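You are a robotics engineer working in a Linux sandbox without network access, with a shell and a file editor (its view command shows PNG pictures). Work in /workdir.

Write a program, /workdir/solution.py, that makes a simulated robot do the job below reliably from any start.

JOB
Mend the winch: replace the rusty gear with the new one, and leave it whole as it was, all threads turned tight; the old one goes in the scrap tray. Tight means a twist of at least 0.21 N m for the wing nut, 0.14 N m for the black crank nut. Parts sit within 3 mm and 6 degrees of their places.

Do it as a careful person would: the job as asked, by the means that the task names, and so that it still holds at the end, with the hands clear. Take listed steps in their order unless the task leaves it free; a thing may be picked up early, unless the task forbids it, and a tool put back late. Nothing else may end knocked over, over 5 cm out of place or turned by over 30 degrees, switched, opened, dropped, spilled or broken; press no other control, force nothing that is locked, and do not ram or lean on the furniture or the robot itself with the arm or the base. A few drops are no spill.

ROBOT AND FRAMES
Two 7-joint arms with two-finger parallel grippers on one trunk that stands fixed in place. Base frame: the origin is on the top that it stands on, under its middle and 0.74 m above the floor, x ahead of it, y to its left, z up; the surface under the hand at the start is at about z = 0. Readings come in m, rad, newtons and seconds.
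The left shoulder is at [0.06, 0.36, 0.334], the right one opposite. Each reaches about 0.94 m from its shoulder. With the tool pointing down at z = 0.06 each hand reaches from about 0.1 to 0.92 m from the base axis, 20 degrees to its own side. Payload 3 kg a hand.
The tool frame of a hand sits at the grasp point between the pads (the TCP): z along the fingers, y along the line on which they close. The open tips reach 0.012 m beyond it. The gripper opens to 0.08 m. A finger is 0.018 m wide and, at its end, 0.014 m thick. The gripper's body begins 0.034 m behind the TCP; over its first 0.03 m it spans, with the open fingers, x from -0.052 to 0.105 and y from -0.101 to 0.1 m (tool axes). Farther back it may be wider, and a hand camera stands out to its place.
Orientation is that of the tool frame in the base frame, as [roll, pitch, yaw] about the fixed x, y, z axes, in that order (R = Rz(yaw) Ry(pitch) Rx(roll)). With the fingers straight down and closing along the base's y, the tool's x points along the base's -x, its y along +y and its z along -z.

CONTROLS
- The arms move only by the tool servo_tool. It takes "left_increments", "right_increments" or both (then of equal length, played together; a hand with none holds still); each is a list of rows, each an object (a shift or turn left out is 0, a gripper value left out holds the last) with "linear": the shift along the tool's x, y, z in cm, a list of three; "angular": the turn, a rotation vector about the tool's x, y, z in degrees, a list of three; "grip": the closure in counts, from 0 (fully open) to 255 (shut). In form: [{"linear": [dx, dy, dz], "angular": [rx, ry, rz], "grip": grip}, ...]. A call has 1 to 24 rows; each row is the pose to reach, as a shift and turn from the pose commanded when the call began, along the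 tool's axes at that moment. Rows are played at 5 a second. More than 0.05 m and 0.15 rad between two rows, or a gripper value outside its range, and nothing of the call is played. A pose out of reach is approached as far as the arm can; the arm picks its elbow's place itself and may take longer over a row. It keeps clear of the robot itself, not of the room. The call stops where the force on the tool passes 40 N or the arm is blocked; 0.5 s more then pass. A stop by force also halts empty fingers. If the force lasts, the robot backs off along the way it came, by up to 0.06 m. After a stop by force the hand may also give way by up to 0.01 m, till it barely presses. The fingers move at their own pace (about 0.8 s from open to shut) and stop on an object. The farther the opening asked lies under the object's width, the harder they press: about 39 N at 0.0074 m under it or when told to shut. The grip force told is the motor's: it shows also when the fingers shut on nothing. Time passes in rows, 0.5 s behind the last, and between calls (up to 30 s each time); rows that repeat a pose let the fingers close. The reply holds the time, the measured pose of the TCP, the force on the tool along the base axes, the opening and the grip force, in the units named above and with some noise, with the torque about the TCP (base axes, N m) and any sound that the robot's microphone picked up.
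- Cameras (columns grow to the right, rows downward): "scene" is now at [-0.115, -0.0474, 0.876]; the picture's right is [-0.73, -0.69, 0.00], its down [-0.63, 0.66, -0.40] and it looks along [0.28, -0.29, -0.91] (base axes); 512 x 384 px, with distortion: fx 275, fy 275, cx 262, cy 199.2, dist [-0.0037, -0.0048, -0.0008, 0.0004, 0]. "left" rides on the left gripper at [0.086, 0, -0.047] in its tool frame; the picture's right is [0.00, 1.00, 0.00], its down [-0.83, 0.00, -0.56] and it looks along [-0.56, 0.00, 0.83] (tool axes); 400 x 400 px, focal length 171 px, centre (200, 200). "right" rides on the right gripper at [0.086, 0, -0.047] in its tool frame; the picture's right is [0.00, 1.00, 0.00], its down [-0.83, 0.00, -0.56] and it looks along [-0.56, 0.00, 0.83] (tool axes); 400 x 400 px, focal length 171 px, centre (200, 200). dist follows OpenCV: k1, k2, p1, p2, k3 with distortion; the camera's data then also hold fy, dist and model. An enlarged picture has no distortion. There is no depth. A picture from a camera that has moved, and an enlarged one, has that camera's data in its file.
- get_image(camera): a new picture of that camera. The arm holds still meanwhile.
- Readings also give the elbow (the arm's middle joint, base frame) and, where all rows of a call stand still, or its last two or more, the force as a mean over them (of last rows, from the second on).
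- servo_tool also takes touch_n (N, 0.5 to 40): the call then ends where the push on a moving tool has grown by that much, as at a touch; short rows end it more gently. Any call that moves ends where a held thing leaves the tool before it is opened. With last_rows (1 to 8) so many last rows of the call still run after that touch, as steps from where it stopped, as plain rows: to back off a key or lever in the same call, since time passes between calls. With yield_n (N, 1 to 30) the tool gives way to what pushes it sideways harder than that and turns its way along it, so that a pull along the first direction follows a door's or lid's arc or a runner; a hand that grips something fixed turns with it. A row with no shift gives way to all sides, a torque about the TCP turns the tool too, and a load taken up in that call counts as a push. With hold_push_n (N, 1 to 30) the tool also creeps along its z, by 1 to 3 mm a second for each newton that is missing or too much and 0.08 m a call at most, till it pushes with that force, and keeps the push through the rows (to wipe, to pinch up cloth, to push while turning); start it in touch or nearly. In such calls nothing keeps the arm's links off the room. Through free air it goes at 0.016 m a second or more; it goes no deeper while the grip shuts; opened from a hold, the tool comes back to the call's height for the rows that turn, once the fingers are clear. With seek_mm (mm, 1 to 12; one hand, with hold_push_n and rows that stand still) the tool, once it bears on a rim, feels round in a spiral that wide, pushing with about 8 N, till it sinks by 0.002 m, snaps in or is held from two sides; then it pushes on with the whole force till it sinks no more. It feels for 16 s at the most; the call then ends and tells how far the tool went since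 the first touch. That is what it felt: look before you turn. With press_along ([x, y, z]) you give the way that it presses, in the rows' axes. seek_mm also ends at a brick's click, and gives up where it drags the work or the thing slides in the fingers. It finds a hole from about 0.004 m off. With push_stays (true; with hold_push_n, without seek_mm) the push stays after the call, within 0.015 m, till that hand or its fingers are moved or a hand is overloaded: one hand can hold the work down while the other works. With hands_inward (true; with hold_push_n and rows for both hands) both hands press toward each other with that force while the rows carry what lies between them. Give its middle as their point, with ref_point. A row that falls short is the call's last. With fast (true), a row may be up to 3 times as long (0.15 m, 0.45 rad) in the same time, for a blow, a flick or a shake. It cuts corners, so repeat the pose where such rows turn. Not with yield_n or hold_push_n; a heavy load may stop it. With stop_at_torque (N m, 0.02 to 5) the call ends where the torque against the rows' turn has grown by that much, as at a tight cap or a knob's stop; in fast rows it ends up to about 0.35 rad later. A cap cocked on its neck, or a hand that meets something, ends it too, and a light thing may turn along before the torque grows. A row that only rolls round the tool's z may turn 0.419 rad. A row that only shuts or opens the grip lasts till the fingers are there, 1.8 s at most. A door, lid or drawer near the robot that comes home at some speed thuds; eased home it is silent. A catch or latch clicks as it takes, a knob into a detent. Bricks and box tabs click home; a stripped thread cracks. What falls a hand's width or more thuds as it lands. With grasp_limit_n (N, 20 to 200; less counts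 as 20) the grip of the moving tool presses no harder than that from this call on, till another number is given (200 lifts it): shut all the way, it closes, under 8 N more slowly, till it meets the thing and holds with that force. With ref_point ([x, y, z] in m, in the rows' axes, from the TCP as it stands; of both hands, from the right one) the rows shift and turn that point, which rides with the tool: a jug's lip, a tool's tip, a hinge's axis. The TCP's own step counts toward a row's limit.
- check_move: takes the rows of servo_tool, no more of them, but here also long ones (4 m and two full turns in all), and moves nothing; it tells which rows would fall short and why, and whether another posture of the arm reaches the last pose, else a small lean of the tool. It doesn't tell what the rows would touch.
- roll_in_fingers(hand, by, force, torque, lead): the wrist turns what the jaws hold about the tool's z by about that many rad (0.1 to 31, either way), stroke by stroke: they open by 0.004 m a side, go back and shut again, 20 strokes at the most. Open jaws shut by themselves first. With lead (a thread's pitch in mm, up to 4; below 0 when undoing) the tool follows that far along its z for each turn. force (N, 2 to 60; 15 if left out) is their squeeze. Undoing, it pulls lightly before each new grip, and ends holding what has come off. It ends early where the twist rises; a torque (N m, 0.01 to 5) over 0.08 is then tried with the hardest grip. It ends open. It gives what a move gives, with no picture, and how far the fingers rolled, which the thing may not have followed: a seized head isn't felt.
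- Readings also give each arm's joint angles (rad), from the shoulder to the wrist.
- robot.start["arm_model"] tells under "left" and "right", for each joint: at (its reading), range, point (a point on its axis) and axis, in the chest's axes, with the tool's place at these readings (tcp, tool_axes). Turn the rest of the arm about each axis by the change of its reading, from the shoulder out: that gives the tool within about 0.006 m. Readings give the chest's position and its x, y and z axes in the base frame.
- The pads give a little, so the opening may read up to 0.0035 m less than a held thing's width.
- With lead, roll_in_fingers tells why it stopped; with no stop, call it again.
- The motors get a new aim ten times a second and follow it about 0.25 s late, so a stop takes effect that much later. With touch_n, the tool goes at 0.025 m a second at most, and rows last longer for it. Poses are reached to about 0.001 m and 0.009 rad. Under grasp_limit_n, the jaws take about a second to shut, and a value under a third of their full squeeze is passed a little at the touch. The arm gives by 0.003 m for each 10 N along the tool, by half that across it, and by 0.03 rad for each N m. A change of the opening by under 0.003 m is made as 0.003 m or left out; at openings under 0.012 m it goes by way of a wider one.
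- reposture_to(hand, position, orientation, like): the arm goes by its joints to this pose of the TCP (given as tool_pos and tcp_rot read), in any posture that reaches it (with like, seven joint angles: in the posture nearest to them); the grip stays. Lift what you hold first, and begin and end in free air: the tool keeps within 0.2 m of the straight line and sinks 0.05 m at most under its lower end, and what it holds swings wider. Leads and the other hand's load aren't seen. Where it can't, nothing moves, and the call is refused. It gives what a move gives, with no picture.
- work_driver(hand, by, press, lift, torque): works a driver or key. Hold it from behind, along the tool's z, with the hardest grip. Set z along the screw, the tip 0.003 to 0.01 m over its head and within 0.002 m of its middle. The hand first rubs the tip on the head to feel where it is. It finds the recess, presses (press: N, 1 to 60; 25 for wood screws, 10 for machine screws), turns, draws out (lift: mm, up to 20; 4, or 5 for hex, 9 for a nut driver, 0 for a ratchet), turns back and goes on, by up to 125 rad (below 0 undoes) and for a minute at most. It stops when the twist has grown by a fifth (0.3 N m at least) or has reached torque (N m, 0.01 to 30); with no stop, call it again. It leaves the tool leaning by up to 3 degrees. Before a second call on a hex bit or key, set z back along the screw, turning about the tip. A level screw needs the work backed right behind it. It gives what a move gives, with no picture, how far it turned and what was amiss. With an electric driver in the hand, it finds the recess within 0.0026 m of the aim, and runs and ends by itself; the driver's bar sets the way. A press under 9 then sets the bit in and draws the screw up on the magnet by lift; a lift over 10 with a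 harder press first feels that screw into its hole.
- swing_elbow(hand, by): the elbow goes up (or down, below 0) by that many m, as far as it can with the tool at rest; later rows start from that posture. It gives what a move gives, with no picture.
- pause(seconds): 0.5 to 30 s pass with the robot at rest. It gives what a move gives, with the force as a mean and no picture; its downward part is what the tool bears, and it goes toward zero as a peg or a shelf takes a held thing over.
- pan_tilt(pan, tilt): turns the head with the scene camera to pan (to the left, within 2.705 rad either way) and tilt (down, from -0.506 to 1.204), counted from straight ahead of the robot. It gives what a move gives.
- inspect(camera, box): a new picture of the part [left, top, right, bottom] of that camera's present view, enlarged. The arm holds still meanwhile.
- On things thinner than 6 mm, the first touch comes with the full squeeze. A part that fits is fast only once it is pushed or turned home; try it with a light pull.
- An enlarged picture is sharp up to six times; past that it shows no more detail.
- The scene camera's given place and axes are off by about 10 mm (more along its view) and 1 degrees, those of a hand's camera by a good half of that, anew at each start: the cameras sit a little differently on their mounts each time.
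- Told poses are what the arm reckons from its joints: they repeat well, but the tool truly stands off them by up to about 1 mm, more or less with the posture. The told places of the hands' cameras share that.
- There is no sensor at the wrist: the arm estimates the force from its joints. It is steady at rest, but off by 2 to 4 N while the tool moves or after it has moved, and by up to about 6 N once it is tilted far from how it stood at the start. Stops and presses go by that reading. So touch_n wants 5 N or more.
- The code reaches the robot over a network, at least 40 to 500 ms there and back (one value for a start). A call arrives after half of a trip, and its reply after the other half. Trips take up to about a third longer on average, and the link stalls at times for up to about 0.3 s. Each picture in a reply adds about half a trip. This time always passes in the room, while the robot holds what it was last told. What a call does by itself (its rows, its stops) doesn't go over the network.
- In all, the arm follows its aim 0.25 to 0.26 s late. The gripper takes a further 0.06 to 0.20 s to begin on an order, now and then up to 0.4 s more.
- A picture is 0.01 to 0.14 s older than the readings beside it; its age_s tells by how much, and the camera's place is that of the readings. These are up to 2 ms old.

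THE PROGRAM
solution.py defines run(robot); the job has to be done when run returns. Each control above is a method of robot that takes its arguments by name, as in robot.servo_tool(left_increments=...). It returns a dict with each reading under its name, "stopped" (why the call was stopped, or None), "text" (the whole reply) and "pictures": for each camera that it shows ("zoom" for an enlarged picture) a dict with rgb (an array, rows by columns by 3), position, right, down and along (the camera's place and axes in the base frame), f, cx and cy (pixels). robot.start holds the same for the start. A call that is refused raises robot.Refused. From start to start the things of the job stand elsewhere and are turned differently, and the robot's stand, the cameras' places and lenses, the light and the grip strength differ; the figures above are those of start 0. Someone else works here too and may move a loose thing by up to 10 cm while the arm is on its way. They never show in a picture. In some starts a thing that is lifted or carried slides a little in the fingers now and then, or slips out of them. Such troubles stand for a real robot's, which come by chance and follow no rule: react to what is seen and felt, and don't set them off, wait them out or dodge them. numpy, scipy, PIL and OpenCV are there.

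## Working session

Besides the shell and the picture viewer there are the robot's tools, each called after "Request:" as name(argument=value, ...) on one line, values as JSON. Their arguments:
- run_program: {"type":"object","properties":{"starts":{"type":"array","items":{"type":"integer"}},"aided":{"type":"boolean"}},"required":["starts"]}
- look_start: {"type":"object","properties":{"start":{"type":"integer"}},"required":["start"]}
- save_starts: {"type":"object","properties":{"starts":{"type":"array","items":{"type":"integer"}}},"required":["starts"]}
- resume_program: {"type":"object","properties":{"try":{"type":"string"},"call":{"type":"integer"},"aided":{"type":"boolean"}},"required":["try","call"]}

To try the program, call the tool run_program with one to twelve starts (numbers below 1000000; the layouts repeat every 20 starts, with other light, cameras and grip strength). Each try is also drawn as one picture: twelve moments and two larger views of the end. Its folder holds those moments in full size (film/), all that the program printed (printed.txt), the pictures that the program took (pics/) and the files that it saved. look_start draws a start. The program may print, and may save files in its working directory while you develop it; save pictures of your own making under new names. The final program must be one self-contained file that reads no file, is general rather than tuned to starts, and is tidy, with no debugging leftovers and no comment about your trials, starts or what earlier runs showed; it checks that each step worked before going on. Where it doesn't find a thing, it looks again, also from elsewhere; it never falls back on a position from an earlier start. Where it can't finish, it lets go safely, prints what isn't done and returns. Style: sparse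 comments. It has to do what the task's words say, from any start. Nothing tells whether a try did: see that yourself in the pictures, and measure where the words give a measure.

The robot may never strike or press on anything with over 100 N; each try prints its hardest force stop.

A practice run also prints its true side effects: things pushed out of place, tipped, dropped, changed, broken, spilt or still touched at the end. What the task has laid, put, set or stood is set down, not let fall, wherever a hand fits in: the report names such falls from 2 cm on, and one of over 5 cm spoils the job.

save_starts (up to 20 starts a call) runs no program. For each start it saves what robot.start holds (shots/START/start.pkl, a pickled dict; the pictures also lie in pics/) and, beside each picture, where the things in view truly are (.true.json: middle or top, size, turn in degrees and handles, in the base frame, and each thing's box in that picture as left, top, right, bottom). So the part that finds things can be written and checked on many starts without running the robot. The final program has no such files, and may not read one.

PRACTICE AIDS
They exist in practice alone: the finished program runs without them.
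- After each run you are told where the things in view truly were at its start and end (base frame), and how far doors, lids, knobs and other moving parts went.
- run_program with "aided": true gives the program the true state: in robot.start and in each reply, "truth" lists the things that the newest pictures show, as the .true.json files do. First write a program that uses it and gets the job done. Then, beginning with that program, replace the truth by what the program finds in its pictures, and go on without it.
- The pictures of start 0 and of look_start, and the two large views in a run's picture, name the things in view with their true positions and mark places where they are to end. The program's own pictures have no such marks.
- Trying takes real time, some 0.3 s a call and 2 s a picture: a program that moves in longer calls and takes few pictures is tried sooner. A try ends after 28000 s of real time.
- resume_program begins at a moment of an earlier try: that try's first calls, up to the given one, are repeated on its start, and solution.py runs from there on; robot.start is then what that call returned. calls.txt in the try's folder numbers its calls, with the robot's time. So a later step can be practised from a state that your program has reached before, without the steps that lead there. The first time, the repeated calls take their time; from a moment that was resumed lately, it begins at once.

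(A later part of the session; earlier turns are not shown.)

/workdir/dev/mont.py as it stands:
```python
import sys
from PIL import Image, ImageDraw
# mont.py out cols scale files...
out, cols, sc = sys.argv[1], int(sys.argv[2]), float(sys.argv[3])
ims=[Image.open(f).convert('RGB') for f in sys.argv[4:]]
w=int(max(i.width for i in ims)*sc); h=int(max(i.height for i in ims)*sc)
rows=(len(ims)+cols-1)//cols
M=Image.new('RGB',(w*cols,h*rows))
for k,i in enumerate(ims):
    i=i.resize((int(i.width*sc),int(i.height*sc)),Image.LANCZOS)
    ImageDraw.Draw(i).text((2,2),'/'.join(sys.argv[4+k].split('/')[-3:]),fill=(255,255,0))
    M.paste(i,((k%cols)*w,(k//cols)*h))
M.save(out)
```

Request:
run_program(starts=[623,624,625,626,627,628,629,630,631,632,633,634])

```text
start 623: the program ran to its end; ended at 1449 s after 796 calls; force stops 0; side effects: none; picture: runs/123_start623/film.png
truly, at the start (base frame, m): winch frame middle [0.294, 0.166, 0.055], turned -24.0 degrees; new gear middle [0.313, 0.014, 0.044], turned 132.0 degrees; winch cover plate middle [0.294, 0.166, 0.06], turned -24.0 degrees; winch crank middle [0.335, 0.187, 0.106], turned -24.0 degrees; wing nut middle [0.224, 0.196, 0.067], turned -24.0 degrees; wing nut middle [0.364, 0.136, 0.067], turned -24.0 degrees; black crank nut middle [0.321, 0.154, 0.108], turned -24.0 degrees; winch scrap top [0.23, -0.154, 0.004], turned -162.0 degrees; oil can middle [0.63, 0.58, 0.093], turned -75.0 degrees; leaflet middle [0.599, 0.17, 0.133], turned -84.0 degrees; wire brush middle [0.62, -0.32, 0.02], turned -98.0 degrees
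truly, at the end (base frame, m): winch frame middle [0.304, 0.159, 0.055], turned -20.0 degrees; new gear middle [0.331, 0.149, 0.056], turned 162.0 degrees; winch cover plate middle [0.305, 0.159, 0.06], turned -20.0 degrees; winch crank middle [0.342, 0.182, 0.106], turned -19.0 degrees; wing nut middle [0.233, 0.185, 0.067], turned -9.0 degrees; wing nut middle [0.376, 0.133, 0.067], turned -24.0 degrees; black crank nut middle [0.331, 0.149, 0.108], turned -4.0 degrees; rusty gear middle [0.245, -0.132, 0.048], turned -42.0 degrees; winch scrap top [0.23, -0.154, 0.004], turned -162.0 degrees; wire brush middle [0.62, -0.32, 0.02], turned -98.0 degrees; oil can middle [0.63, 0.58, 0.093], turned -75.0 degrees; scrap tray middle [0.23, -0.154, 0.018], turned -162.0 degrees
Trying again: the cover plate slipped out of the fingers
The wing nut is tight: 0.53 N m.
Trying again: the wing nut did not catch the thread
The wing nut is tight: 0.54 N m.
The black nut is tight: 0.49 N m.
The winch is mended.

start 624: the program ran to its end; ended at 1486 s after 793 calls; force stops 0; side effects: none; picture: runs/123_start624/film.png
truly, at the start (base frame, m): winch frame middle [0.263, 0.213, 0.055], turned -107.0 degrees; new gear middle [0.321, 0.057, 0.044], turned 31.0 degrees; winch cover plate middle [0.263, 0.213, 0.06], turned -107.0 degrees; winch crank middle [0.288, 0.175, 0.106], turned -107.0 degrees; wing nut middle [0.286, 0.286, 0.067], turned -107.0 degrees; wing nut middle [0.24, 0.141, 0.067], turned -107.0 degrees; black crank nut middle [0.254, 0.185, 0.108], turned -107.0 degrees; winch scrap top [0.263, -0.165, 0.004], turned -174.0 degrees; oil can middle [0.63, 0.58, 0.093], turned -75.0 degrees; leaflet middle [0.473, 0.249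, 0.133], turned -94.0 degrees
truly, at the end (base frame, m): winch frame middle [0.253, 0.216, 0.055], turned -103.0 degrees; new gear middle [0.247, 0.188, 0.056], turned 137.0 degrees; winch cover plate middle [0.253, 0.216, 0.06], turned -103.0 degrees; winch crank middle [0.281, 0.179, 0.106], turned -104.0 degrees; wing nut middle [0.27, 0.29, 0.067], turned -30.0 degrees; wing nut middle [0.236, 0.142, 0.067], turned -28.0 degrees; black crank nut middle [0.247, 0.188, 0.108], turned -95.0 degrees; rusty gear middle [0.283, -0.148, 0.048], turned -114.0 degrees; winch scrap top [0.263, -0.165, 0.004], turned -174.0 degrees; wire brush middle [0.62, -0.32, 0.02], turned -98.0 degrees; scrap tray middle [0.263, -0.165, 0.018], turned -174.0 degrees; oil can middle [0.63, 0.58, 0.093], turned -75.0 degrees
The wing nut is tight: 0.53 N m.
The wing nut is tight: 0.45 N m.
The black nut is tight: 0.55 N m.
The winch is mended.

start 625: the program ran to its end; ended at 1468 s after 708 calls; force stops 0; side effects: none; picture: runs/123_start625/film.png
truly, at the start (base frame, m): winch frame middle [0.337, 0.196, 0.055], turned -95.0 degrees; new gear middle [0.358, 0.058, 0.044], turned 88.0 degrees; winch cover plate middle [0.337, 0.196, 0.06], turned -95.0 degrees; winch crank middle [0.37, 0.164, 0.106], turned -95.0 degrees; wing nut middle [0.343, 0.272, 0.067], turned -95.0 degrees; black crank nut middle [0.334, 0.167, 0.108], turned -95.0 degrees; winch scrap top [0.291, -0.176, 0.004], turned -85.0 degrees; leaflet middle [0.557, 0.156, 0.133], turned -86.0 degrees; oil can middle [0.63, 0.58, 0.093], turned -75.0 degrees; scrap tray middle [0.291, -0.176, 0.018], turned -85.0 degrees
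truly, at the end (base frame, m): winch frame middle [0.336, 0.196, 0.055], turned -95.0 degrees; new gear middle [0.334, 0.167, 0.056], turned 88.0 degrees; winch cover plate middle [0.336, 0.197, 0.06], turned -94.0 degrees; winch crank middle [0.369, 0.166, 0.106], turned -93.0 degrees; wing nut middle [0.342, 0.272, 0.067], turned -29.0 degrees; wing nut middle [0.33, 0.12, 0.067], turned -35.0 degrees; black crank nut middle [0.334, 0.167, 0.108], turned 82.0 degrees; rusty gear middle [0.305, -0.173, 0.048], turned -115.0 degrees; winch scrap top [0.291, -0.176, 0.004], turned -85.0 degrees; wire brush middle [0.62, -0.32, 0.02], turned -98.0 degrees; scrap tray middle [0.291, -0.176, 0.018], turned -85.0 degrees; oil can middle [0.63, 0.58, 0.093], turned -75.0 degrees
The wing nut is tight: 0.88 N m.
The wing nut is tight: 0.64 N m.
The black nut is tight: 0.55 N m.
The winch is mended.

start 626: the program ran to its end; ended at 1511 s after 815 calls; force stops 0; side effects: none; picture: runs/123_start626/film.png
truly, at the start (base frame, m): winch frame middle [0.212, -0.198, 0.055], turned -115.0 degrees; new gear middle [0.437, -0.259, 0.044], turned -150.0 degrees; winch cover plate middle [0.212, -0.198, 0.06], turned -115.0 degrees; winch crank middle [0.232, -0.239, 0.106], turned -115.0 degrees; wing nut middle [0.244, -0.129, 0.067], turned -115.0 degrees; wing nut middle [0.18, -0.267, 0.067], turned -115.0 degrees; black crank nut middle [0.2, -0.224, 0.108], turned -115.0 degrees; winch scrap top [0.328, -0.464, 0.004], turned -132.0 degrees; leaflet middle [0.617, -0.241, 0.133], turned -89.0 degrees; scrap tray middle [0.328, -0.464, 0.018], turned -132.0 degrees; oil can middle [0.63, 0.18, 0.093], turned -75.0 degrees
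truly, at the end (base frame, m): winch frame middle [0.216, -0.193, 0.055], turned -115.0 degrees; new gear middle [0.203, -0.219, 0.056], turned -112.0 degrees; winch cover plate middle [0.216, -0.194, 0.06], turned -114.0 degrees; winch crank middle [0.236, -0.232, 0.106], turned -113.0 degrees; wing nut middle [0.247, -0.124, 0.067], turned -62.0 degrees; black crank nut middle [0.203, -0.22, 0.108], turned -110.0 degrees; rusty gear middle [0.353, -0.456, 0.048], turned 168.0 degrees; winch scrap top [0.328, -0.464, 0.004], turned -132.0 degrees; scrap tray middle [0.328, -0.464, 0.018], turned -132.0 degrees; oil can middle [0.63, 0.18, 0.093], turned -75.0 degrees
The wing nut is tight: 0.51 N m.
The wing nut is tight: 0.70 N m.
The black nut is tight: 0.48 N m.
The winch is mended.

start 627: the program ran to its end; ended at 1613 s after 770 calls; force stops 0; side effects: none; picture: runs/123_start627/film.png
truly, at the start (base frame, m): winch frame middle [0.324, 0.105, 0.055], turned -76.0 degrees; new gear middle [0.181, -0.246, 0.044], turned -129.0 degrees; winch cover plate middle [0.324, 0.105, 0.06], turned -76.0 degrees; winch crank middle [0.365, 0.085, 0.106], turned -76.0 degrees; wing nut middle [0.306, 0.179, 0.067], turned -76.0 degrees; wing nut middle [0.342, 0.031, 0.067], turned -76.0 degrees; black crank nut middle [0.331, 0.077, 0.108], turned -76.0 degrees; rusty gear middle [0.331, 0.077, 0.056], turned -76.0 degrees; winch scrap top [0.317, -0.123, 0.004], turned 164.0 degrees; leaflet middle [0.556, -0.04, 0.133], turned -83.0 degrees; oil can middle [0.63, 0.38, 0.093], turned -75.0 degrees; scrap tray middle [0.317, -0.123, 0.018], turned 164.0 degrees
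truly, at the end (base frame, m): winch frame middle [0.322, 0.103, 0.055], turned -75.0 degrees; new gear middle [0.329, 0.075, 0.056], turned -16.0 degrees; winch cover plate middle [0.323, 0.102, 0.06], turned -76.0 degrees; winch crank middle [0.364, 0.083, 0.106], turned -78.0 degrees; wing nut middle [0.303, 0.177, 0.067], turned -24.0 degrees; wing nut middle [0.341, 0.03, 0.067], turned -41.0 degrees; black crank nut middle [0.329, 0.075, 0.108], turned -75.0 degrees; rusty gear middle [0.316, -0.123, 0.048], turned -77.0 degrees; winch scrap top [0.317, -0.123, 0.004], turned 164.0 degrees; oil can middle [0.63, 0.38, 0.093], turned -75.0 degrees; wire brush middle [0.62, -0.52, 0.02], turned -98.0 degrees
Trying again: the fingers missed the wing nut
The wing nut is tight: 0.50 N m.
The wing nut is tight: 0.44 N m.
The black nut is tight: 0.44 N m.
The winch is mended.

start 628: the program ran to its end; ended at 1626 s after 801 calls; force stops 0; side effects: none; picture: runs/123_start628/film.png
truly, at the start (base frame, m): winch frame middle [0.316, -0.208, 0.055], turned -95.0 degrees; new gear middle [0.185, -0.333, 0.044], turned 71.0 degrees; winch cover plate middle [0.316, -0.207, 0.06], turned -95.0 degrees; winch crank middle [0.349, -0.239, 0.106], turned -95.0 degrees; wing nut middle [0.322, -0.132, 0.067], turned -95.0 degrees; wing nut middle [0.309, -0.283, 0.067], turned -95.0 degrees; black crank nut middle [0.313, -0.236, 0.108], turned -95.0 degrees; rusty gear middle [0.314, -0.236, 0.056], turned -95.0 degrees; winch scrap top [0.367, -0.605, 0.004], turned -118.0 degrees; leaflet middle [0.528, -0.206, 0.133], turned -90.0 degrees; scrap tray middle [0.367, -0.605, 0.018], turned -118.0 degrees; oil can middle [0.58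, 0.18, 0.093], turned -75.0 degrees
truly, at the end (base frame, m): winch frame middle [0.315, -0.207, 0.055], turned -95.0 degrees; new gear middle [0.312, -0.236, 0.056], turned 84.0 degrees; winch cover plate middle [0.315, -0.208, 0.06], turned -95.0 degrees; winch crank middle [0.347, -0.24, 0.106], turned -97.0 degrees; wing nut middle [0.322, -0.132, 0.067], turned -54.0 degrees; wing nut middle [0.308, -0.283, 0.067], turned -61.0 degrees; black crank nut middle [0.312, -0.236, 0.108], turned -83.0 degrees; rusty gear middle [0.366, -0.605, 0.048], turned -148.0 degrees; winch scrap top [0.367, -0.605, 0.004], turned -118.0 degrees; scrap tray middle [0.367, -0.605, 0.018], turned -118.0 degrees; oil can middle [0.58, 0.18, 0.093], turned -75.0 degrees; wire brush middle [0.57, -0.72, 0.02], turned -98.0 degrees
The wing nut is tight: 0.44 N m.
The wing nut is tight: 0.44 N m.
The black nut is tight: 0.44 N m.
The winch is mended.

start 629: the program ran to its end; ended at 1458 s after 857 calls; force stops 0; side effects: none; picture: runs/123_start629/film.png
truly, at the start (base frame, m): winch frame middle [0.29, 0.096, 0.055], turned -83.0 degrees; new gear middle [0.148, 0.059, 0.044], turned -73.0 degrees; winch cover plate middle [0.29, 0.096, 0.06], turned -83.0 degrees; winch crank middle [0.329, 0.072, 0.106], turned -83.0 degrees; wing nut middle [0.28, 0.172, 0.067], turned -83.0 degrees; wing nut middle [0.3, 0.021, 0.067], turned -83.0 degrees; black crank nut middle [0.294, 0.067, 0.108], turned -83.0 degrees; rusty gear middle [0.294, 0.068, 0.056], turned -83.0 degrees; winch scrap top [0.182, -0.165, 0.004], turned -3.0 degrees; oil can middle [0.58, 0.43, 0.093], turned -75.0 degrees; leaflet middle [0.52, -0.038, 0.133],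 turned -86.0 degrees
truly, at the end (base frame, m): winch frame middle [0.29, 0.096, 0.055], turned -83.0 degrees; new gear middle [0.293, 0.067, 0.056], turned -83.0 degrees; winch cover plate middle [0.291, 0.096, 0.06], turned -83.0 degrees; winch crank middle [0.328, 0.071, 0.106], turned -84.0 degrees; wing nut middle [0.281, 0.171, 0.067], turned -123.0 degrees; wing nut middle [0.299, 0.02, 0.067], turned -30.0 degrees; black crank nut middle [0.294, 0.067, 0.108], turned -74.0 degrees; rusty gear middle [0.205, -0.15, 0.048], turned -123.0 degrees; winch scrap top [0.182, -0.165, 0.004], turned -3.0 degrees; wire brush middle [0.57, -0.47, 0.02], turned -98.0 degrees
The wing nut is tight: 0.45 N m.
The wing nut is tight: 0.44 N m.
The black nut is tight: 0.47 N m.
The winch is mended.

start 630: the program ran to its end; ended at 1382 s after 736 calls; force stops 0; side effects: none; picture: runs/123_start630/film.png
truly, at the start (base frame, m): winch frame middle [0.34, 0.05, 0.055], turned -21.0 degrees; new gear middle [0.476, -0.262, 0.044], turned -30.0 degrees; winch cover plate middle [0.34, 0.05, 0.06], turned -21.0 degrees; winch crank middle [0.38, 0.073, 0.106], turned -21.0 degrees; wing nut middle [0.269, 0.078, 0.067], turned -21.0 degrees; wing nut middle [0.411, 0.023, 0.067], turned -21.0 degrees; black crank nut middle [0.367, 0.04, 0.108], turned -21.0 degrees; rusty gear middle [0.367, 0.04, 0.056], turned -21.0 degrees; winch scrap top [0.151, -0.19, 0.004], turned 154.0 degrees; leaflet middle [0.601, 0.009, 0.133], turned -83.0 degrees; oil can middle [0.63, 0.38, 0.093], turned -75.0 degrees
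truly, at the end (base frame, m): winch frame middle [0.34, 0.049, 0.055], turned -22.0 degrees; new gear middle [0.366, 0.039, 0.056], turned -20.0 degrees; winch cover plate middle [0.34, 0.05, 0.06], turned -21.0 degrees; winch crank middle [0.379, 0.071, 0.106], turned -21.0 degrees; wing nut middle [0.269, 0.078, 0.067], turned -19.0 degrees; black crank nut middle [0.367, 0.039, 0.108], turned 159.0 degrees; rusty gear middle [0.157, -0.177, 0.048], turned -26.0 degrees; winch scrap top [0.151, -0.19, 0.004], turned 154.0 degrees; oil can middle [0.63, 0.38, 0.093], turned -75.0 degrees; wire brush middle [0.62, -0.52, 0.02], turned -98.0 degrees
The wing nut is tight: 0.49 N m.
The wing nut is tight: 0.56 N m.
The black nut is tight: 0.50 N m.
The winch is mended.

start 631: the program ran to its end; ended at 1490 s after 806 calls; force stops 0; side effects: none; picture: runs/123_start631/film.png
truly, at the start (base frame, m): winch frame middle [0.236, 0.117, 0.055], turned -56.0 degrees; new gear middle [0.408, -0.019, 0.044], turned -113.0 degrees; winch cover plate middle [0.236, 0.117, 0.06], turned -56.0 degrees; winch crank middle [0.281, 0.113, 0.106], turned -56.0 degrees; wing nut middle [0.194, 0.181, 0.067], turned -56.0 degrees; wing nut middle [0.278, 0.054, 0.067], turned -56.0 degrees; black crank nut middle [0.252, 0.093, 0.108], turned -56.0 degrees; winch scrap top [0.233, -0.161, 0.004], turned -38.0 degrees; leaflet middle [0.592, -0.148, 0.133], turned -86.0 degrees; oil can middle [0.63, 0.38, 0.093], turned -75.0 degrees
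truly, at the end (base frame, m): winch frame middle [0.235, 0.115, 0.055], turned -57.0 degrees; new gear middle [0.25, 0.091, 0.056], turned -116.0 degrees; winch cover plate middle [0.235, 0.116, 0.06], turned -57.0 degrees; winch crank middle [0.28, 0.11, 0.106], turned -57.0 degrees; wing nut middle [0.194, 0.18, 0.067], turned -5.0 degrees; wing nut middle [0.276, 0.051, 0.067], turned -17.0 degrees; black crank nut middle [0.25, 0.091, 0.108], turned -141.0 degrees; rusty gear middle [0.242, -0.15, 0.048], turned -68.0 degrees; winch scrap top [0.233, -0.161, 0.004], turned -38.0 degrees; oil can middle [0.63, 0.38, 0.093], turned -75.0 degrees; wire brush middle [0.62, -0.52, 0.02], turned -98.0 degrees
Trying again: the rusty gear slipped out of the fingers
The wing nut is tight: 0.56 N m.
The wing nut is tight: 0.48 N m.
The black nut is tight: 0.48 N m.
The winch is mended.

start 632: the program ran to its end; ended at 1478 s after 804 calls; force stops 0; side effects: none; picture: runs/123_start632/film.png
truly, at the start (base frame, m): winch frame middle [0.239, 0.015, 0.055], turned -75.0 degrees; new gear middle [0.397, -0.225, 0.044], turned 94.0 degrees; winch cover plate middle [0.239, 0.015, 0.06], turned -75.0 degrees; winch crank middle [0.281, -0.004, 0.106], turned -75.0 degrees; wing nut middle [0.22, 0.088, 0.067], turned -75.0 degrees; wing nut middle [0.259, -0.059, 0.067], turned -75.0 degrees; black crank nut middle [0.247, -0.013, 0.108], turned -75.0 degrees; winch scrap top [0.342, -0.468, 0.004], turned -58.0 degrees; leaflet middle [0.59, -0.085, 0.133], turned -98.0 degrees; oil can middle [0.63, 0.28, 0.093], turned -75.0 degrees; scrap tray middle [0.342, -0.468, 0.018], turned -58.0 degrees
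truly, at the end (base frame, m): winch frame middle [0.237, 0.013, 0.055], turned -76.0 degrees; new gear middle [0.244, -0.015, 0.056], turned 165.0 degrees; winch cover plate middle [0.237, 0.012, 0.06], turned -76.0 degrees; winch crank middle [0.278, -0.007, 0.106], turned -77.0 degrees; wing nut middle [0.219, 0.086, 0.067], turned -15.0 degrees; wing nut middle [0.255, -0.061, 0.067], turned -31.0 degrees; black crank nut middle [0.244, -0.015, 0.108], turned -66.0 degrees; rusty gear middle [0.355, -0.46, 0.048], turned -177.0 degrees; winch scrap top [0.342, -0.468, 0.004], turned -58.0 degrees; scrap tray middle [0.342, -0.468, 0.018], turned -58.0 degrees; oil can middle [0.63, 0.28, 0.093], turned -75.0 degrees; wire brush middle [0.62, -0.62, 0.02], turned -98.0 degrees
Trying again: the wing nut slipped out of the fingers
The wing nut is tight: 0.46 N m.
The wing nut is tight: 0.47 N m.
The black nut is tight: 0.48 N m.
The winch is mended.

start 633: the program ran to its end; ended at 1670 s after 783 calls; force stops 0; side effects: none; picture: runs/123_start633/film.png
truly, at the start (base frame, m): winch frame middle [0.213, 0.085, 0.055], turned -80.0 degrees; new gear middle [0.339, 0.052, 0.044], turned -90.0 degrees; winch cover plate middle [0.213, 0.085, 0.06], turned -80.0 degrees; winch crank middle [0.253, 0.062, 0.106], turned -80.0 degrees; black crank nut middle [0.218, 0.056, 0.108], turned -80.0 degrees; winch scrap top [0.262, -0.136, 0.004], turned 72.0 degrees; oil can middle [0.63, 0.58, 0.093], turned -75.0 degrees; wire brush middle [0.62, -0.32, 0.02], turned -98.0 degrees; leaflet middle [0.501, 0.188, 0.133], turned -89.0 degrees
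truly, at the end (base frame, m): winch frame middle [0.213, 0.084, 0.055], turned -80.0 degrees; new gear middle [0.217, 0.055, 0.056], turned -19.0 degrees; winch cover plate middle [0.212, 0.084, 0.06], turned -80.0 degrees; winch crank middle [0.252, 0.062, 0.106], turned -80.0 degrees; wing nut middle [0.226, 0.009, 0.067], turned -18.0 degrees; black crank nut middle [0.218, 0.055, 0.108], turned -66.0 degrees; rusty gear middle [0.268, -0.115, 0.048], turned -108.0 degrees; winch scrap top [0.262, -0.136, 0.004], turned 72.0 degrees; wire brush middle [0.62, -0.32, 0.02], turned -98.0 degrees; oil can middle [0.63, 0.58, 0.093], turned -75.0 degrees; scrap tray middle [0.262, -0.136, 0.018], turned 72.0 degrees
The wing nut is tight: 0.45 N m.
The wing nut is tight: 0.74 N m.
Trying again: the crank slipped out of the fingers
The black nut is tight: 0.46 N m.
The winch is mended.

start 634: the program ran to its end; ended at 1682 s after 818 calls; force stops 0; side effects: none; picture: runs/123_start634/film.png
truly, at the start (base frame, m): winch frame middle [0.28, 0.259, 0.055], turned -96.0 degrees; new gear middle [0.279, 0.032, 0.044], turned -66.0 degrees; winch cover plate middle [0.28, 0.259, 0.06], turned -96.0 degrees; winch crank middle [0.312, 0.226, 0.106], turned -96.0 degrees; wing nut middle [0.289, 0.335, 0.067], turned -96.0 degrees; wing nut middle [0.272, 0.184, 0.067], turned -96.0 degrees; black crank nut middle [0.277, 0.23, 0.108], turned -96.0 degrees; rusty gear middle [0.277, 0.23, 0.056], turned -96.0 degrees; winch scrap top [0.246, -0.18, 0.004], turned -118.0 degrees; leaflet middle [0.545, 0.156, 0.133], turned -99.0 degrees; scrap tray middle [0.246, -0.18, 0.018], turned -118.0 degrees
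truly, at the end (base frame, m): winch frame middle [0.291, 0.255, 0.055], turned -100.0 degrees; new gear middle [0.286, 0.227, 0.056], turned -41.0 degrees; winch cover plate middle [0.292, 0.256, 0.06], turned -99.0 degrees; winch crank middle [0.32, 0.219, 0.106], turned -102.0 degrees; wing nut middle [0.304, 0.33, 0.067], turned -32.0 degrees; wing nut middle [0.278, 0.18, 0.067], turned -39.0 degrees; black crank nut middle [0.286, 0.226, 0.108], turned -83.0 degrees; rusty gear middle [0.269, -0.167, 0.048], turned -119.0 degrees; winch scrap top [0.246, -0.18, 0.004], turned -118.0 degrees; wire brush middle [0.62, -0.32, 0.02], turned -98.0 degrees; scrap tray middle [0.246, -0.18, 0.018], turned -118.0 degrees; oil can middle [0.63, 0.58, 0.093], turned -75.0 degrees
Trying again: the winch is not where it was
The wing nut is tight: 0.54 N m.
The wing nut is tight: 0.51 N m.
The black nut is tight: 0.44 N m.
The winch is mended.
```

```bash
cd /workdir && F=""; for s in 626 630 633; do F="$F $(ls runs/123_start$s/pics/*_zoom.png | sort -V | tail -2)"; done; python dev/mont.py /tmp/m.png 3 1.0 $F; cmp solution.py dev/final_h.py && echo same
```

```text
same
```

View /tmp/m.png

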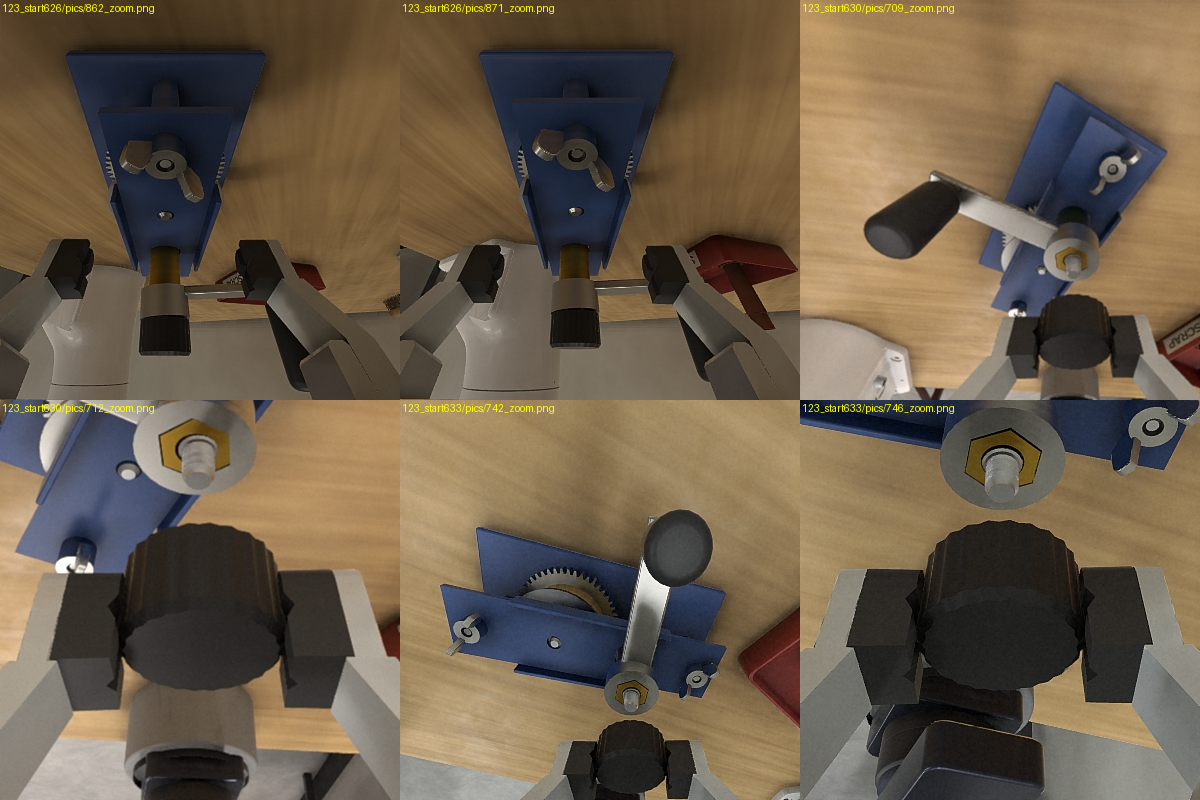

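Request:
run_program(starts=[635,636,637,638,639,640,641,642,643,644,645,646])

```text
start 635: the program ran to its end; ended at 1573 s after 752 calls; force stops 0; side effects: none; picture: runs/124_start635/film.png
truly, at the start (base frame, m): winch frame middle [0.249, -0.122, 0.055], turned -87.0 degrees; new gear middle [0.415, -0.196, 0.044], turned 175.0 degrees; winch cover plate middle [0.249, -0.122, 0.06], turned -87.0 degrees; winch crank middle [0.286, -0.149, 0.106], turned -87.0 degrees; wing nut middle [0.245, -0.046, 0.067], turned -87.0 degrees; wing nut middle [0.254, -0.197, 0.067], turned -87.0 degrees; black crank nut middle [0.251, -0.151, 0.108], turned -87.0 degrees; rusty gear middle [0.251, -0.151, 0.056], turned -87.0 degrees; winch scrap top [0.291, -0.532, 0.004], turned -129.0 degrees; leaflet middle [0.608, -0.185, 0.133], turned -90.0 degrees; scrap tray middle [0.291, -0.532, 0.018], turned -129.0 degrees; oil can middle [0.63, 0.23, 0.093], turned -75.0 degrees
truly, at the end (base frame, m): winch frame middle [0.249, -0.122, 0.055], turned -87.0 degrees; new gear middle [0.25, -0.151, 0.056], turned 154.0 degrees; winch cover plate middle [0.25, -0.122, 0.06], turned -87.0 degrees; winch crank middle [0.285, -0.149, 0.106], turned -87.0 degrees; wing nut middle [0.245, -0.046, 0.067], turned -68.0 degrees; wing nut middle [0.253, -0.198, 0.067], turned -78.0 degrees; black crank nut middle [0.251, -0.151, 0.108], turned -87.0 degrees; rusty gear middle [0.302, -0.541, 0.048], turned -130.0 degrees; winch scrap top [0.291, -0.533, 0.004], turned -129.0 degrees; scrap tray middle [0.291, -0.533, 0.018], turned -129.0 degrees; oil can middle [0.63, 0.23, 0.093], turned -75.0 degrees; wire brush middle [0.62, -0.67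, 0.02], turned -98.0 degrees
The wing nut is tight: 0.76 N m.
The wing nut is tight: 0.68 N m.
The black nut is tight: 0.40 N m.
The winch is mended.

start 636: the program ran to its end; ended at 1364 s after 726 calls; force stops 0; side effects: none; picture: runs/124_start636/film.png
truly, at the start (base frame, m): winch frame middle [0.305, 0.074, 0.055], turned -118.0 degrees; new gear middle [0.255, -0.175, 0.044], turned -40.0 degrees; winch cover plate middle [0.305, 0.074, 0.06], turned -118.0 degrees; winch crank middle [0.323, 0.032, 0.106], turned -118.0 degrees; wing nut middle [0.34, 0.141, 0.067], turned -118.0 degrees; wing nut middle [0.27, 0.007, 0.067], turned -118.0 degrees; black crank nut middle [0.292, 0.048, 0.108], turned -118.0 degrees; winch scrap top [0.112, -0.153, 0.004], turned -169.0 degrees; leaflet middle [0.589, -0.09, 0.133], turned -81.0 degrees; oil can middle [0.63, 0.38, 0.093], turned -75.0 degrees
truly, at the end (base frame, m): winch frame middle [0.304, 0.075, 0.055], turned -118.0 degrees; new gear middle [0.29, 0.05, 0.056], turned 4.0 degrees; winch cover plate middle [0.304, 0.075, 0.06], turned -118.0 degrees; winch crank middle [0.321, 0.034, 0.106], turned -117.0 degrees; wing nut middle [0.34, 0.142, 0.067], turned -35.0 degrees; wing nut middle [0.268, 0.008, 0.067], turned -58.0 degrees; black crank nut middle [0.29, 0.05, 0.108], turned 24.0 degrees; rusty gear middle [0.13, -0.135, 0.048], turned -168.0 degrees; winch scrap top [0.112, -0.154, 0.004], turned -169.0 degrees; oil can middle [0.63, 0.38, 0.093], turned -75.0 degrees; wire brush middle [0.62, -0.52, 0.02], turned -98.0 degrees
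The wing nut is tight: 0.52 N m.
The wing nut is tight: 0.69 N m.
The black nut is tight: 0.44 N m.
The winch is mended.

start 637: the program ran to its end; ended at 1749 s after 827 calls; force stops 0; side effects: none; picture: runs/124_start637/film.png
truly, at the start (base frame, m): winch frame middle [0.297, 0.178, 0.055], turned -73.0 degrees; new gear middle [0.429, -0.031, 0.044], turned 134.0 degrees; winch cover plate middle [0.297, 0.178, 0.06], turned -73.0 degrees; winch crank middle [0.339, 0.161, 0.106], turned -73.0 degrees; wing nut middle [0.274, 0.251, 0.067], turned -73.0 degrees; black crank nut middle [0.305, 0.151, 0.108], turned -73.0 degrees; winch scrap top [0.194, -0.086, 0.004], turned -137.0 degrees; leaflet middle [0.585, 0.08, 0.133], turned -86.0 degrees; oil can middle [0.63, 0.48, 0.093], turned -75.0 degrees
truly, at the end (base frame, m): winch frame middle [0.298, 0.176, 0.055], turned -70.0 degrees; new gear middle [0.308, 0.149, 0.056], turned 171.0 degrees; winch cover plate middle [0.298, 0.175, 0.06], turned -70.0 degrees; winch crank middle [0.341, 0.16, 0.106], turned -71.0 degrees; wing nut middle [0.273, 0.247, 0.067], turned -20.0 degrees; wing nut middle [0.324, 0.104, 0.067], turned -36.0 degrees; black crank nut middle [0.308, 0.148, 0.108], turned -69.0 degrees; rusty gear middle [0.184, -0.075, 0.048], turned -46.0 degrees; winch scrap top [0.194, -0.086, 0.004], turned -137.0 degrees; wire brush middle [0.62, -0.42, 0.02], turned -98.0 degrees
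The wing nut is tight: 0.47 N m.
The wing nut is tight: 0.49 N m.
Trying again: the black nut is not where it was
The black nut is tight: 0.47 N m.
The winch is mended.

start 638: the program ran to its end; ended at 2154 s after 1087 calls; force stops 0; side effects: none; picture: runs/124_start638/film.png
truly, at the start (base frame, m): winch frame middle [0.121, -0.142, 0.055], turned -10.0 degrees; new gear middle [0.236, -0.359, 0.044], turned 143.0 degrees; winch cover plate middle [0.121, -0.142, 0.06], turned -10.0 degrees; winch crank middle [0.156, -0.113, 0.106], turned -10.0 degrees; black crank nut middle [0.15, -0.147, 0.108], turned -10.0 degrees; winch scrap top [0.181, -0.545, 0.004], turned -83.0 degrees; oil can middle [0.48, 0.13, 0.093], turned -75.0 degrees; leaflet middle [0.413, -0.246, 0.133], turned -95.0 degrees; scrap tray middle [0.181, -0.545, 0.018], turned -83.0 degrees; wire brush middle [0.47, -0.77, 0.02], turned -98.0 degrees
truly, at the end (base frame, m): winch frame middle [0.128, -0.13, 0.055], turned -11.0 degrees; new gear middle [0.156, -0.135, 0.056], turned -11.0 degrees; winch cover plate middle [0.128, -0.13, 0.06], turned -11.0 degrees; winch crank middle [0.163, -0.101, 0.106], turned -12.0 degrees; wing nut middle [0.053, -0.115, 0.067], turned 7.0 degrees; wing nut middle [0.202, -0.144, 0.067], turned 95.0 degrees; black crank nut middle [0.156, -0.135, 0.108], turned -6.0 degrees; rusty gear middle [0.199, -0.566, 0.048], turned -143.0 degrees; winch scrap top [0.181, -0.546, 0.004], turned -83.0 degrees; scrap tray middle [0.181, -0.546, 0.018], turned -83.0 degrees; wire brush middle [0.47, -0.77, 0.02], turned -98.0 degrees; oil can middle [0.48, 0.13, 0.093], turned -75.0 degrees
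Trying again: the cover plate slipped out of the fingers
The wing nut is tight: 0.44 N m.
Trying again: the wing nut is not where it was
The wing nut is tight: 0.72 N m.
The black nut is tight: 0.39 N m.
The winch is mended.

start 639: the program ran to its end; ended at 1406 s after 812 calls; force stops 0; side effects: none; picture: runs/124_start639/film.png
truly, at the start (base frame, m): winch frame middle [0.207, -0.067, 0.055], turned -148.0 degrees; new gear middle [0.327, -0.199, 0.044], turned -50.0 degrees; winch cover plate middle [0.207, -0.067, 0.06], turned -148.0 degrees; winch crank middle [0.201, -0.113, 0.106], turned -148.0 degrees; wing nut middle [0.271, -0.027, 0.067], turned -148.0 degrees; wing nut middle [0.142, -0.108, 0.067], turned -148.0 degrees; black crank nut middle [0.182, -0.083, 0.108], turned -148.0 degrees; winch scrap top [0.279, -0.416, 0.004], turned -48.0 degrees; leaflet middle [0.532, -0.236, 0.133], turned -94.0 degrees; scrap tray middle [0.279, -0.416, 0.018], turned -48.0 degrees; oil can middle [0.58, 0.18, 0.093], turned -75.0 degrees; wire brush middle [0.57, -0.72, 0.02], turned -98.0 degrees
truly, at the end (base frame, m): winch frame middle [0.224, -0.068, 0.055], turned -150.0 degrees; new gear middle [0.199, -0.082, 0.056], turned -88.0 degrees; winch cover plate middle [0.224, -0.068, 0.06], turned -150.0 degrees; winch crank middle [0.217, -0.113, 0.106], turned -150.0 degrees; wing nut middle [0.29, -0.029, 0.067], turned -58.0 degrees; wing nut middle [0.159, -0.106, 0.067], turned -94.0 degrees; black crank nut middle [0.199, -0.082, 0.108], turned -143.0 degrees; rusty gear middle [0.306, -0.422, 0.048], turned 162.0 degrees; winch scrap top [0.279, -0.416, 0.004], turned -48.0 degrees; scrap tray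 middle [0.279, -0.416, 0.018], turned -48.0 degrees; oil can middle [0.58, 0.18, 0.093], turned -75.0 degrees; wire brush middle [0.57, -0.72, 0.02], turned -98.0 degrees
The wing nut is tight: 0.51 N m.
The wing nut is tight: 0.57 N m.
The black nut is tight: 0.50 N m.
The winch is mended.

start 640: the program ran to its end; ended at 1635 s after 798 calls; force stops 0; side effects: none; picture: runs/124_start640/film.png
truly, at the start (base frame, m): winch frame middle [0.201, -0.168, 0.055], turned -136.0 degrees; new gear middle [0.354, -0.372, 0.044], turned -142.0 degrees; winch cover plate middle [0.201, -0.168, 0.06], turned -136.0 degrees; winch crank middle [0.204, -0.214, 0.106], turned -136.0 degrees; black crank nut middle [0.18, -0.188, 0.108], turned -136.0 degrees; winch scrap top [0.384, -0.506, 0.004], turned -118.0 degrees; scrap tray middle [0.384, -0.506, 0.018], turned -118.0 degrees; leaflet middle [0.597, -0.23, 0.133], turned -87.0 degrees; oil can middle [0.63, 0.18, 0.093], turned -75.0 degrees; wire brush middle [0.62, -0.72, 0.02], turned -98.0 degrees
truly, at the end (base frame, m): winch frame middle [0.205, -0.163, 0.055], turned -137.0 degrees; new gear middle [0.183, -0.182, 0.056], turned -135.0 degrees; winch cover plate middle [0.205, -0.163, 0.06], turned -137.0 degrees; winch crank middle [0.209, -0.206, 0.106], turned -135.0 degrees; wing nut middle [0.261, -0.111, 0.067], turned -54.0 degrees; black crank nut middle [0.184, -0.182, 0.108], turned 40.0 degrees; rusty gear middle [0.384, -0.505, 0.048], turned -177.0 degrees; winch scrap top [0.384, -0.506, 0.004], turned -118.0 degrees; scrap tray middle [0.384, -0.506, 0.018], turned -118.0 degrees; oil can middle [0.63, 0.18, 0.093], turned -75.0 degrees
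The wing nut is tight: 0.43 N m.
The wing nut is tight: 0.45 N m.
The black nut is tight: 0.50 N m.
The winch is mended.

start 641: the program ran to its end; ended at 1672 s after 794 calls; force stops 0; side effects: none; picture: runs/124_start641/film.png
truly, at the start (base frame, m): winch frame middle [0.261, -0.226, 0.055], turned -57.0 degrees; new gear middle [0.308, -0.413, 0.044], turned 23.0 degrees; winch cover plate middle [0.261, -0.226, 0.06], turned -57.0 degrees; winch crank middle [0.307, -0.23, 0.106], turned -57.0 degrees; wing nut middle [0.22, -0.162, 0.067], turned -57.0 degrees; wing nut middle [0.303, -0.289, 0.067], turned -57.0 degrees; black crank nut middle [0.277, -0.25, 0.108], turned -57.0 degrees; rusty gear middle [0.277, -0.25, 0.056], turned -57.0 degrees; winch scrap top [0.237, -0.622, 0.004], turned -93.0 degrees; oil can middle [0.58, 0.13, 0.093], turned -75.0 degrees; leaflet middle [0.491, -0.352, 0.133], turned -85.0 degrees; scrap tray middle [0.237, -0.622, 0.018], turned -93.0 degrees
truly, at the end (base frame, m): winch frame middle [0.261, -0.219, 0.055], turned -57.0 degrees; new gear middle [0.276, -0.244, 0.056], turned 3.0 degrees; winch cover plate middle [0.26, -0.22, 0.06], turned -58.0 degrees; winch crank middle [0.306, -0.225, 0.106], turned -58.0 degrees; wing nut middle [0.22, -0.155, 0.067], turned -66.0 degrees; wing nut middle [0.301, -0.283, 0.067], turned -67.0 degrees; black crank nut middle [0.276, -0.244, 0.108], turned -52.0 degrees; rusty gear middle [0.242, -0.623, 0.048], turned 147.0 degrees; scrap tray middle [0.237, -0.622, 0.018], turned -93.0 degrees; leaflet middle [0.491, -0.352, 0.133], turned -85.0 degrees; wire brush middle [0.57, -0.77, 0.02], turned -98.0 degrees
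The wing nut is tight: 0.44 N m.
The wing nut is tight: 0.57 N m.
The black nut is tight: 0.50 N m.
The winch is mended.

start 642: the program ran to its end; ended at 1402 s after 773 calls; force stops 0; side effects: none; picture: runs/124_start642/film.png
truly, at the start (base frame, m): winch frame middle [0.313, -0.315, 0.055], turned -79.0 degrees; new gear middle [0.402, -0.164, 0.044], turned 114.0 degrees; winch cover plate middle [0.313, -0.315, 0.06], turned -79.0 degrees; winch crank middle [0.353, -0.337, 0.106], turned -79.0 degrees; wing nut middle [0.298, -0.24, 0.067], turned -79.0 degrees; wing nut middle [0.327, -0.39, 0.067], turned -79.0 degrees; black crank nut middle [0.318, -0.343, 0.108], turned -79.0 degrees; rusty gear middle [0.318, -0.343, 0.056], turned -79.0 degrees; winch scrap top [0.232, -0.55, 0.004], turned -71.0 degrees; leaflet middle [0.594, -0.271, 0.133], turned -92.0 degrees; oil can middle [0.63, 0.18, 0.093], turned -75.0 degrees; scrap tray middle [0.232, -0.55, 0.018], turned -71.0 degrees
truly, at the end (base frame, m): winch frame middle [0.316, -0.31, 0.055], turned -82.0 degrees; new gear middle [0.32, -0.339, 0.056], turned 101.0 degrees; winch cover plate middle [0.316, -0.311, 0.06], turned -81.0 degrees; winch crank middle [0.354, -0.333, 0.106], turned -80.0 degrees; wing nut middle [0.305, -0.235, 0.067], turned -65.0 degrees; wing nut middle [0.327, -0.386, 0.067], turned -99.0 degrees; black crank nut middle [0.32, -0.339, 0.108], turned 85.0 degrees; rusty gear middle [0.253, -0.566, 0.048], turned -161.0 degrees; winch scrap top [0.232, -0.55, 0.004], turned -71.0 degrees; scrap tray middle [0.232, -0.55, 0.018], turned -71.0 degrees; oil can middle [0.63, 0.18, 0.093], turned -75.0 degrees
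The wing nut is tight: 0.57 N m.
The wing nut is tight: 0.71 N m.
The black nut is tight: 0.48 N m.
The winch is mended.

start 643: the program ran to its end; ended at 1581 s after 938 calls; force stops 0; side effects: none; picture: runs/124_start643/film.png
truly, at the start (base frame, m): winch frame middle [0.294, 0.166, 0.055], turned -24.0 degrees; new gear middle [0.313, 0.014, 0.044], turned 132.0 degrees; winch cover plate middle [0.294, 0.166, 0.06], turned -24.0 degrees; winch crank middle [0.335, 0.187, 0.106], turned -24.0 degrees; wing nut middle [0.224, 0.196, 0.067], turned -24.0 degrees; wing nut middle [0.364, 0.136, 0.067], turned -24.0 degrees; black crank nut middle [0.321, 0.154, 0.108], turned -24.0 degrees; winch scrap top [0.23, -0.154, 0.004], turned -162.0 degrees; leaflet middle [0.599, 0.17, 0.133], turned -84.0 degrees; oil can middle [0.63, 0.58, 0.093], turned -75.0 degrees; scrap tray middle [0.23, -0.154, 0.018], turned -162.0 degrees
truly, at the end (base frame, m): winch frame middle [0.298, 0.165, 0.055], turned -30.0 degrees; new gear middle [0.322, 0.15, 0.056], turned 151.0 degrees; winch cover plate middle [0.298, 0.166, 0.06], turned -30.0 degrees; winch crank middle [0.34, 0.181, 0.106], turned -30.0 degrees; wing nut middle [0.232, 0.204, 0.067], turned -24.0 degrees; wing nut middle [0.363, 0.127, 0.067], turned -109.0 degrees; black crank nut middle [0.323, 0.151, 0.108], turned 134.0 degrees; rusty gear middle [0.247, -0.133, 0.048], turned -42.0 degrees; winch scrap top [0.23, -0.154, 0.004], turned -162.0 degrees; wire brush middle [0.62, -0.32, 0.02], turned -98.0 degrees; oil can middle [0.63, 0.58, 0.093], turned -75.0 degrees
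Trying again: the cover plate slipped out of the fingers
Trying again: the new gear slipped out of the fingers
The wing nut is tight: 0.46 N m.
The wing nut is tight: 0.52 N m.
Trying again: the crank is not where it was
The black nut is tight: 0.43 N m.
The winch is mended.

start 644: the program ran to its end; ended at 1598 s after 804 calls; force stops 0; side effects: none; picture: runs/124_start644/film.png
truly, at the start (base frame, m): winch frame middle [0.263, 0.213, 0.055], turned -107.0 degrees; new gear middle [0.321, 0.057, 0.044], turned 31.0 degrees; winch cover plate middle [0.263, 0.213, 0.06], turned -107.0 degrees; winch crank middle [0.288, 0.175, 0.106], turned -107.0 degrees; wing nut middle [0.285, 0.286, 0.067], turned -107.0 degrees; wing nut middle [0.24, 0.141, 0.067], turned -107.0 degrees; black crank nut middle [0.254, 0.185, 0.108], turned -107.0 degrees; rusty gear middle [0.254, 0.185, 0.056], turned -107.0 degrees; winch scrap top [0.263, -0.165, 0.004], turned -174.0 degrees; leaflet middle [0.473, 0.249, 0.133], turned -94.0 degrees; oil can middle [0.63, 0.58, 0.093], turned -75.0 degrees; scrap tray middle [0.263, -0.165, 0.018], turned -174.0 degrees
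truly, at the end (base frame, m): winch frame middle [0.251, 0.215, 0.055], turned -102.0 degrees; new gear middle [0.244, 0.187, 0.056], turned 80.0 degrees; winch cover plate middle [0.25, 0.215, 0.06], turned -102.0 degrees; winch crank middle [0.279, 0.18, 0.106], turned -102.0 degrees; wing nut middle [0.266, 0.289, 0.067], turned -19.0 degrees; wing nut middle [0.235, 0.14, 0.067], turned -30.0 degrees; black crank nut middle [0.245, 0.186, 0.108], turned -95.0 degrees; rusty gear middle [0.283, -0.147, 0.048], turned -114.0 degrees; winch scrap top [0.263, -0.165, 0.004], turned -174.0 degrees; wire brush middle [0.62, -0.32, 0.02], turned -98.0 degrees; scrap tray middle [0.263, -0.165, 0.018], turned -174.0 degrees; oil can middle [0.63, 0.58, 0.093], turned -75.0 degrees
The wing nut is tight: 0.44 N m.
The wing nut is tight: 0.47 N m.
The black nut is tight: 0.52 N m.
The winch is mended.

start 645: the program ran to its end; ended at 1342 s after 709 calls; force stops 0; side effects: none; picture: runs/124_start645/film.png
truly, at the start (base frame, m): winch frame middle [0.337, 0.196, 0.055], turned -95.0 degrees; new gear middle [0.358, 0.058, 0.044], turned 88.0 degrees; winch cover plate middle [0.337, 0.196, 0.06], turned -95.0 degrees; winch crank middle [0.37, 0.164, 0.106], turned -95.0 degrees; wing nut middle [0.343, 0.272, 0.067], turned -95.0 degrees; wing nut middle [0.331, 0.12, 0.067], turned -95.0 degrees; black crank nut middle [0.334, 0.167, 0.108], turned -95.0 degrees; rusty gear middle [0.335, 0.167, 0.056], turned -95.0 degrees; winch scrap top [0.291, -0.176, 0.004], turned -85.0 degrees; leaflet middle [0.557, 0.156, 0.133], turned -86.0 degrees; oil can middle [0.63, 0.58, 0.093], turned -75.0 degrees
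truly, at the end (base frame, m): winch frame middle [0.338, 0.195, 0.055], turned -95.0 degrees; new gear middle [0.335, 0.167, 0.056], turned 146.0 degrees; winch cover plate middle [0.338, 0.196, 0.06], turned -95.0 degrees; winch crank middle [0.37, 0.163, 0.106], turned -96.0 degrees; wing nut middle [0.344, 0.271, 0.067], turned -38.0 degrees; wing nut middle [0.331, 0.12, 0.067], turned -18.0 degrees; black crank nut middle [0.335, 0.166, 0.108], turned 82.0 degrees; rusty gear middle [0.306, -0.175, 0.048], turned -115.0 degrees; winch scrap top [0.291, -0.176, 0.004], turned -85.0 degrees; wire brush middle [0.62, -0.32, 0.02], turned -98.0 degrees; scrap tray middle [0.291, -0.176, 0.018], turned -85.0 degrees; oil can middle [0.63, 0.58, 0.093], turned -75.0 degrees
The wing nut is tight: 0.57 N m.
The wing nut is tight: 0.46 N m.
The black nut is tight: 0.51 N m.
The winch is mended.

start 646: the program ran to its end; ended at 1614 s after 777 calls; force stops 0; side effects: none; picture: runs/124_start646/film.png
truly, at the start (base frame, m): winch frame middle [0.212, -0.198, 0.055], turned -115.0 degrees; new gear middle [0.437, -0.259, 0.044], turned -150.0 degrees; winch cover plate middle [0.212, -0.198, 0.06], turned -115.0 degrees; winch crank middle [0.232, -0.239, 0.106], turned -115.0 degrees; wing nut middle [0.244, -0.128, 0.067], turned -115.0 degrees; wing nut middle [0.18, -0.267, 0.067], turned -115.0 degrees; black crank nut middle [0.2, -0.224, 0.108], turned -115.0 degrees; rusty gear middle [0.2, -0.224, 0.056], turned -115.0 degrees; winch scrap top [0.329, -0.464, 0.004], turned -132.0 degrees; leaflet middle [0.617, -0.241, 0.133], turned -89.0 degrees; scrap tray middle [0.329, -0.464, 0.018], turned -132.0 degrees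; oil can middle [0.63, 0.18, 0.093], turned -75.0 degrees
truly, at the end (base frame, m): winch frame middle [0.215, -0.195, 0.055], turned -114.0 degrees; new gear middle [0.203, -0.221, 0.056], turned -115.0 degrees; winch cover plate middle [0.215, -0.195, 0.06], turned -115.0 degrees; winch crank middle [0.235, -0.236, 0.106], turned -115.0 degrees; wing nut middle [0.246, -0.126, 0.067], turned -64.0 degrees; wing nut middle [0.183, -0.264, 0.067], turned -68.0 degrees; black crank nut middle [0.203, -0.222, 0.108], turned -111.0 degrees; rusty gear middle [0.355, -0.457, 0.048], turned 168.0 degrees; winch scrap top [0.329, -0.464, 0.004], turned -132.0 degrees; scrap tray middle [0.329, -0.464, 0.018], turned -132.0 degrees; oil can middle [0.63, 0.18, 0.093], turned -75.0 degrees
The wing nut is tight: 0.78 N m.
The wing nut is tight: 0.45 N m.
The black nut is tight: 0.44 N m.
The winch is mended.
```

```bash
cd /workdir && F=""; for r in 123_start626 124_start640; do F="$F $(ls runs/$r/pics/*_zoom.png | sort -V | tail -6 | head -4)"; done; python dev/mont.py /tmp/m.png 4 0.9 $F; cmp solution.py dev/final_h.py && echo same; grep -n "open(\|pickle\|truth\|log(" solution.py; python -m pyflakes solution.py 2>&1 | head; grep -c slipped runs/12[34]_start*/printed.txt | grep -v ":0"; cat runs/12[34]_start*/printed.txt | grep "Trying\|Stopped" | sort | uniq -c; cat runs/12[34]_start*/printed.txt | grep "tight:" | sort -k6 | awk '!s[$2]++'
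```

```text
same
280:    logs = np.log(image + 8.0)
python3.13: No module named pyflakes
runs/123_start623/printed.txt:1
runs/123_start631/printed.txt:1
runs/123_start632/printed.txt:1
runs/123_start633/printed.txt:1
runs/124_start638/printed.txt:1
runs/124_start643/printed.txt:2
      1 Trying again: the black nut is not where it was
      3 Trying again: the cover plate slipped out of the fingers
      1 Trying again: the crank is not where it was
      1 Trying again: the crank slipped out of the fingers
      1 Trying again: the fingers missed the wing nut
      1 Trying again: the new gear slipped out of the fingers
      1 Trying again: the rusty gear slipped out of the fingers
      1 Trying again: the winch is not where it was
      1 Trying again: the wing nut did not catch the thread
      1 Trying again: the wing nut is not where it was
      1 Trying again: the wing nut slipped out of the fingers
The black nut is tight: 0.39 N m.
The wing nut is tight: 0.43 N m.
```

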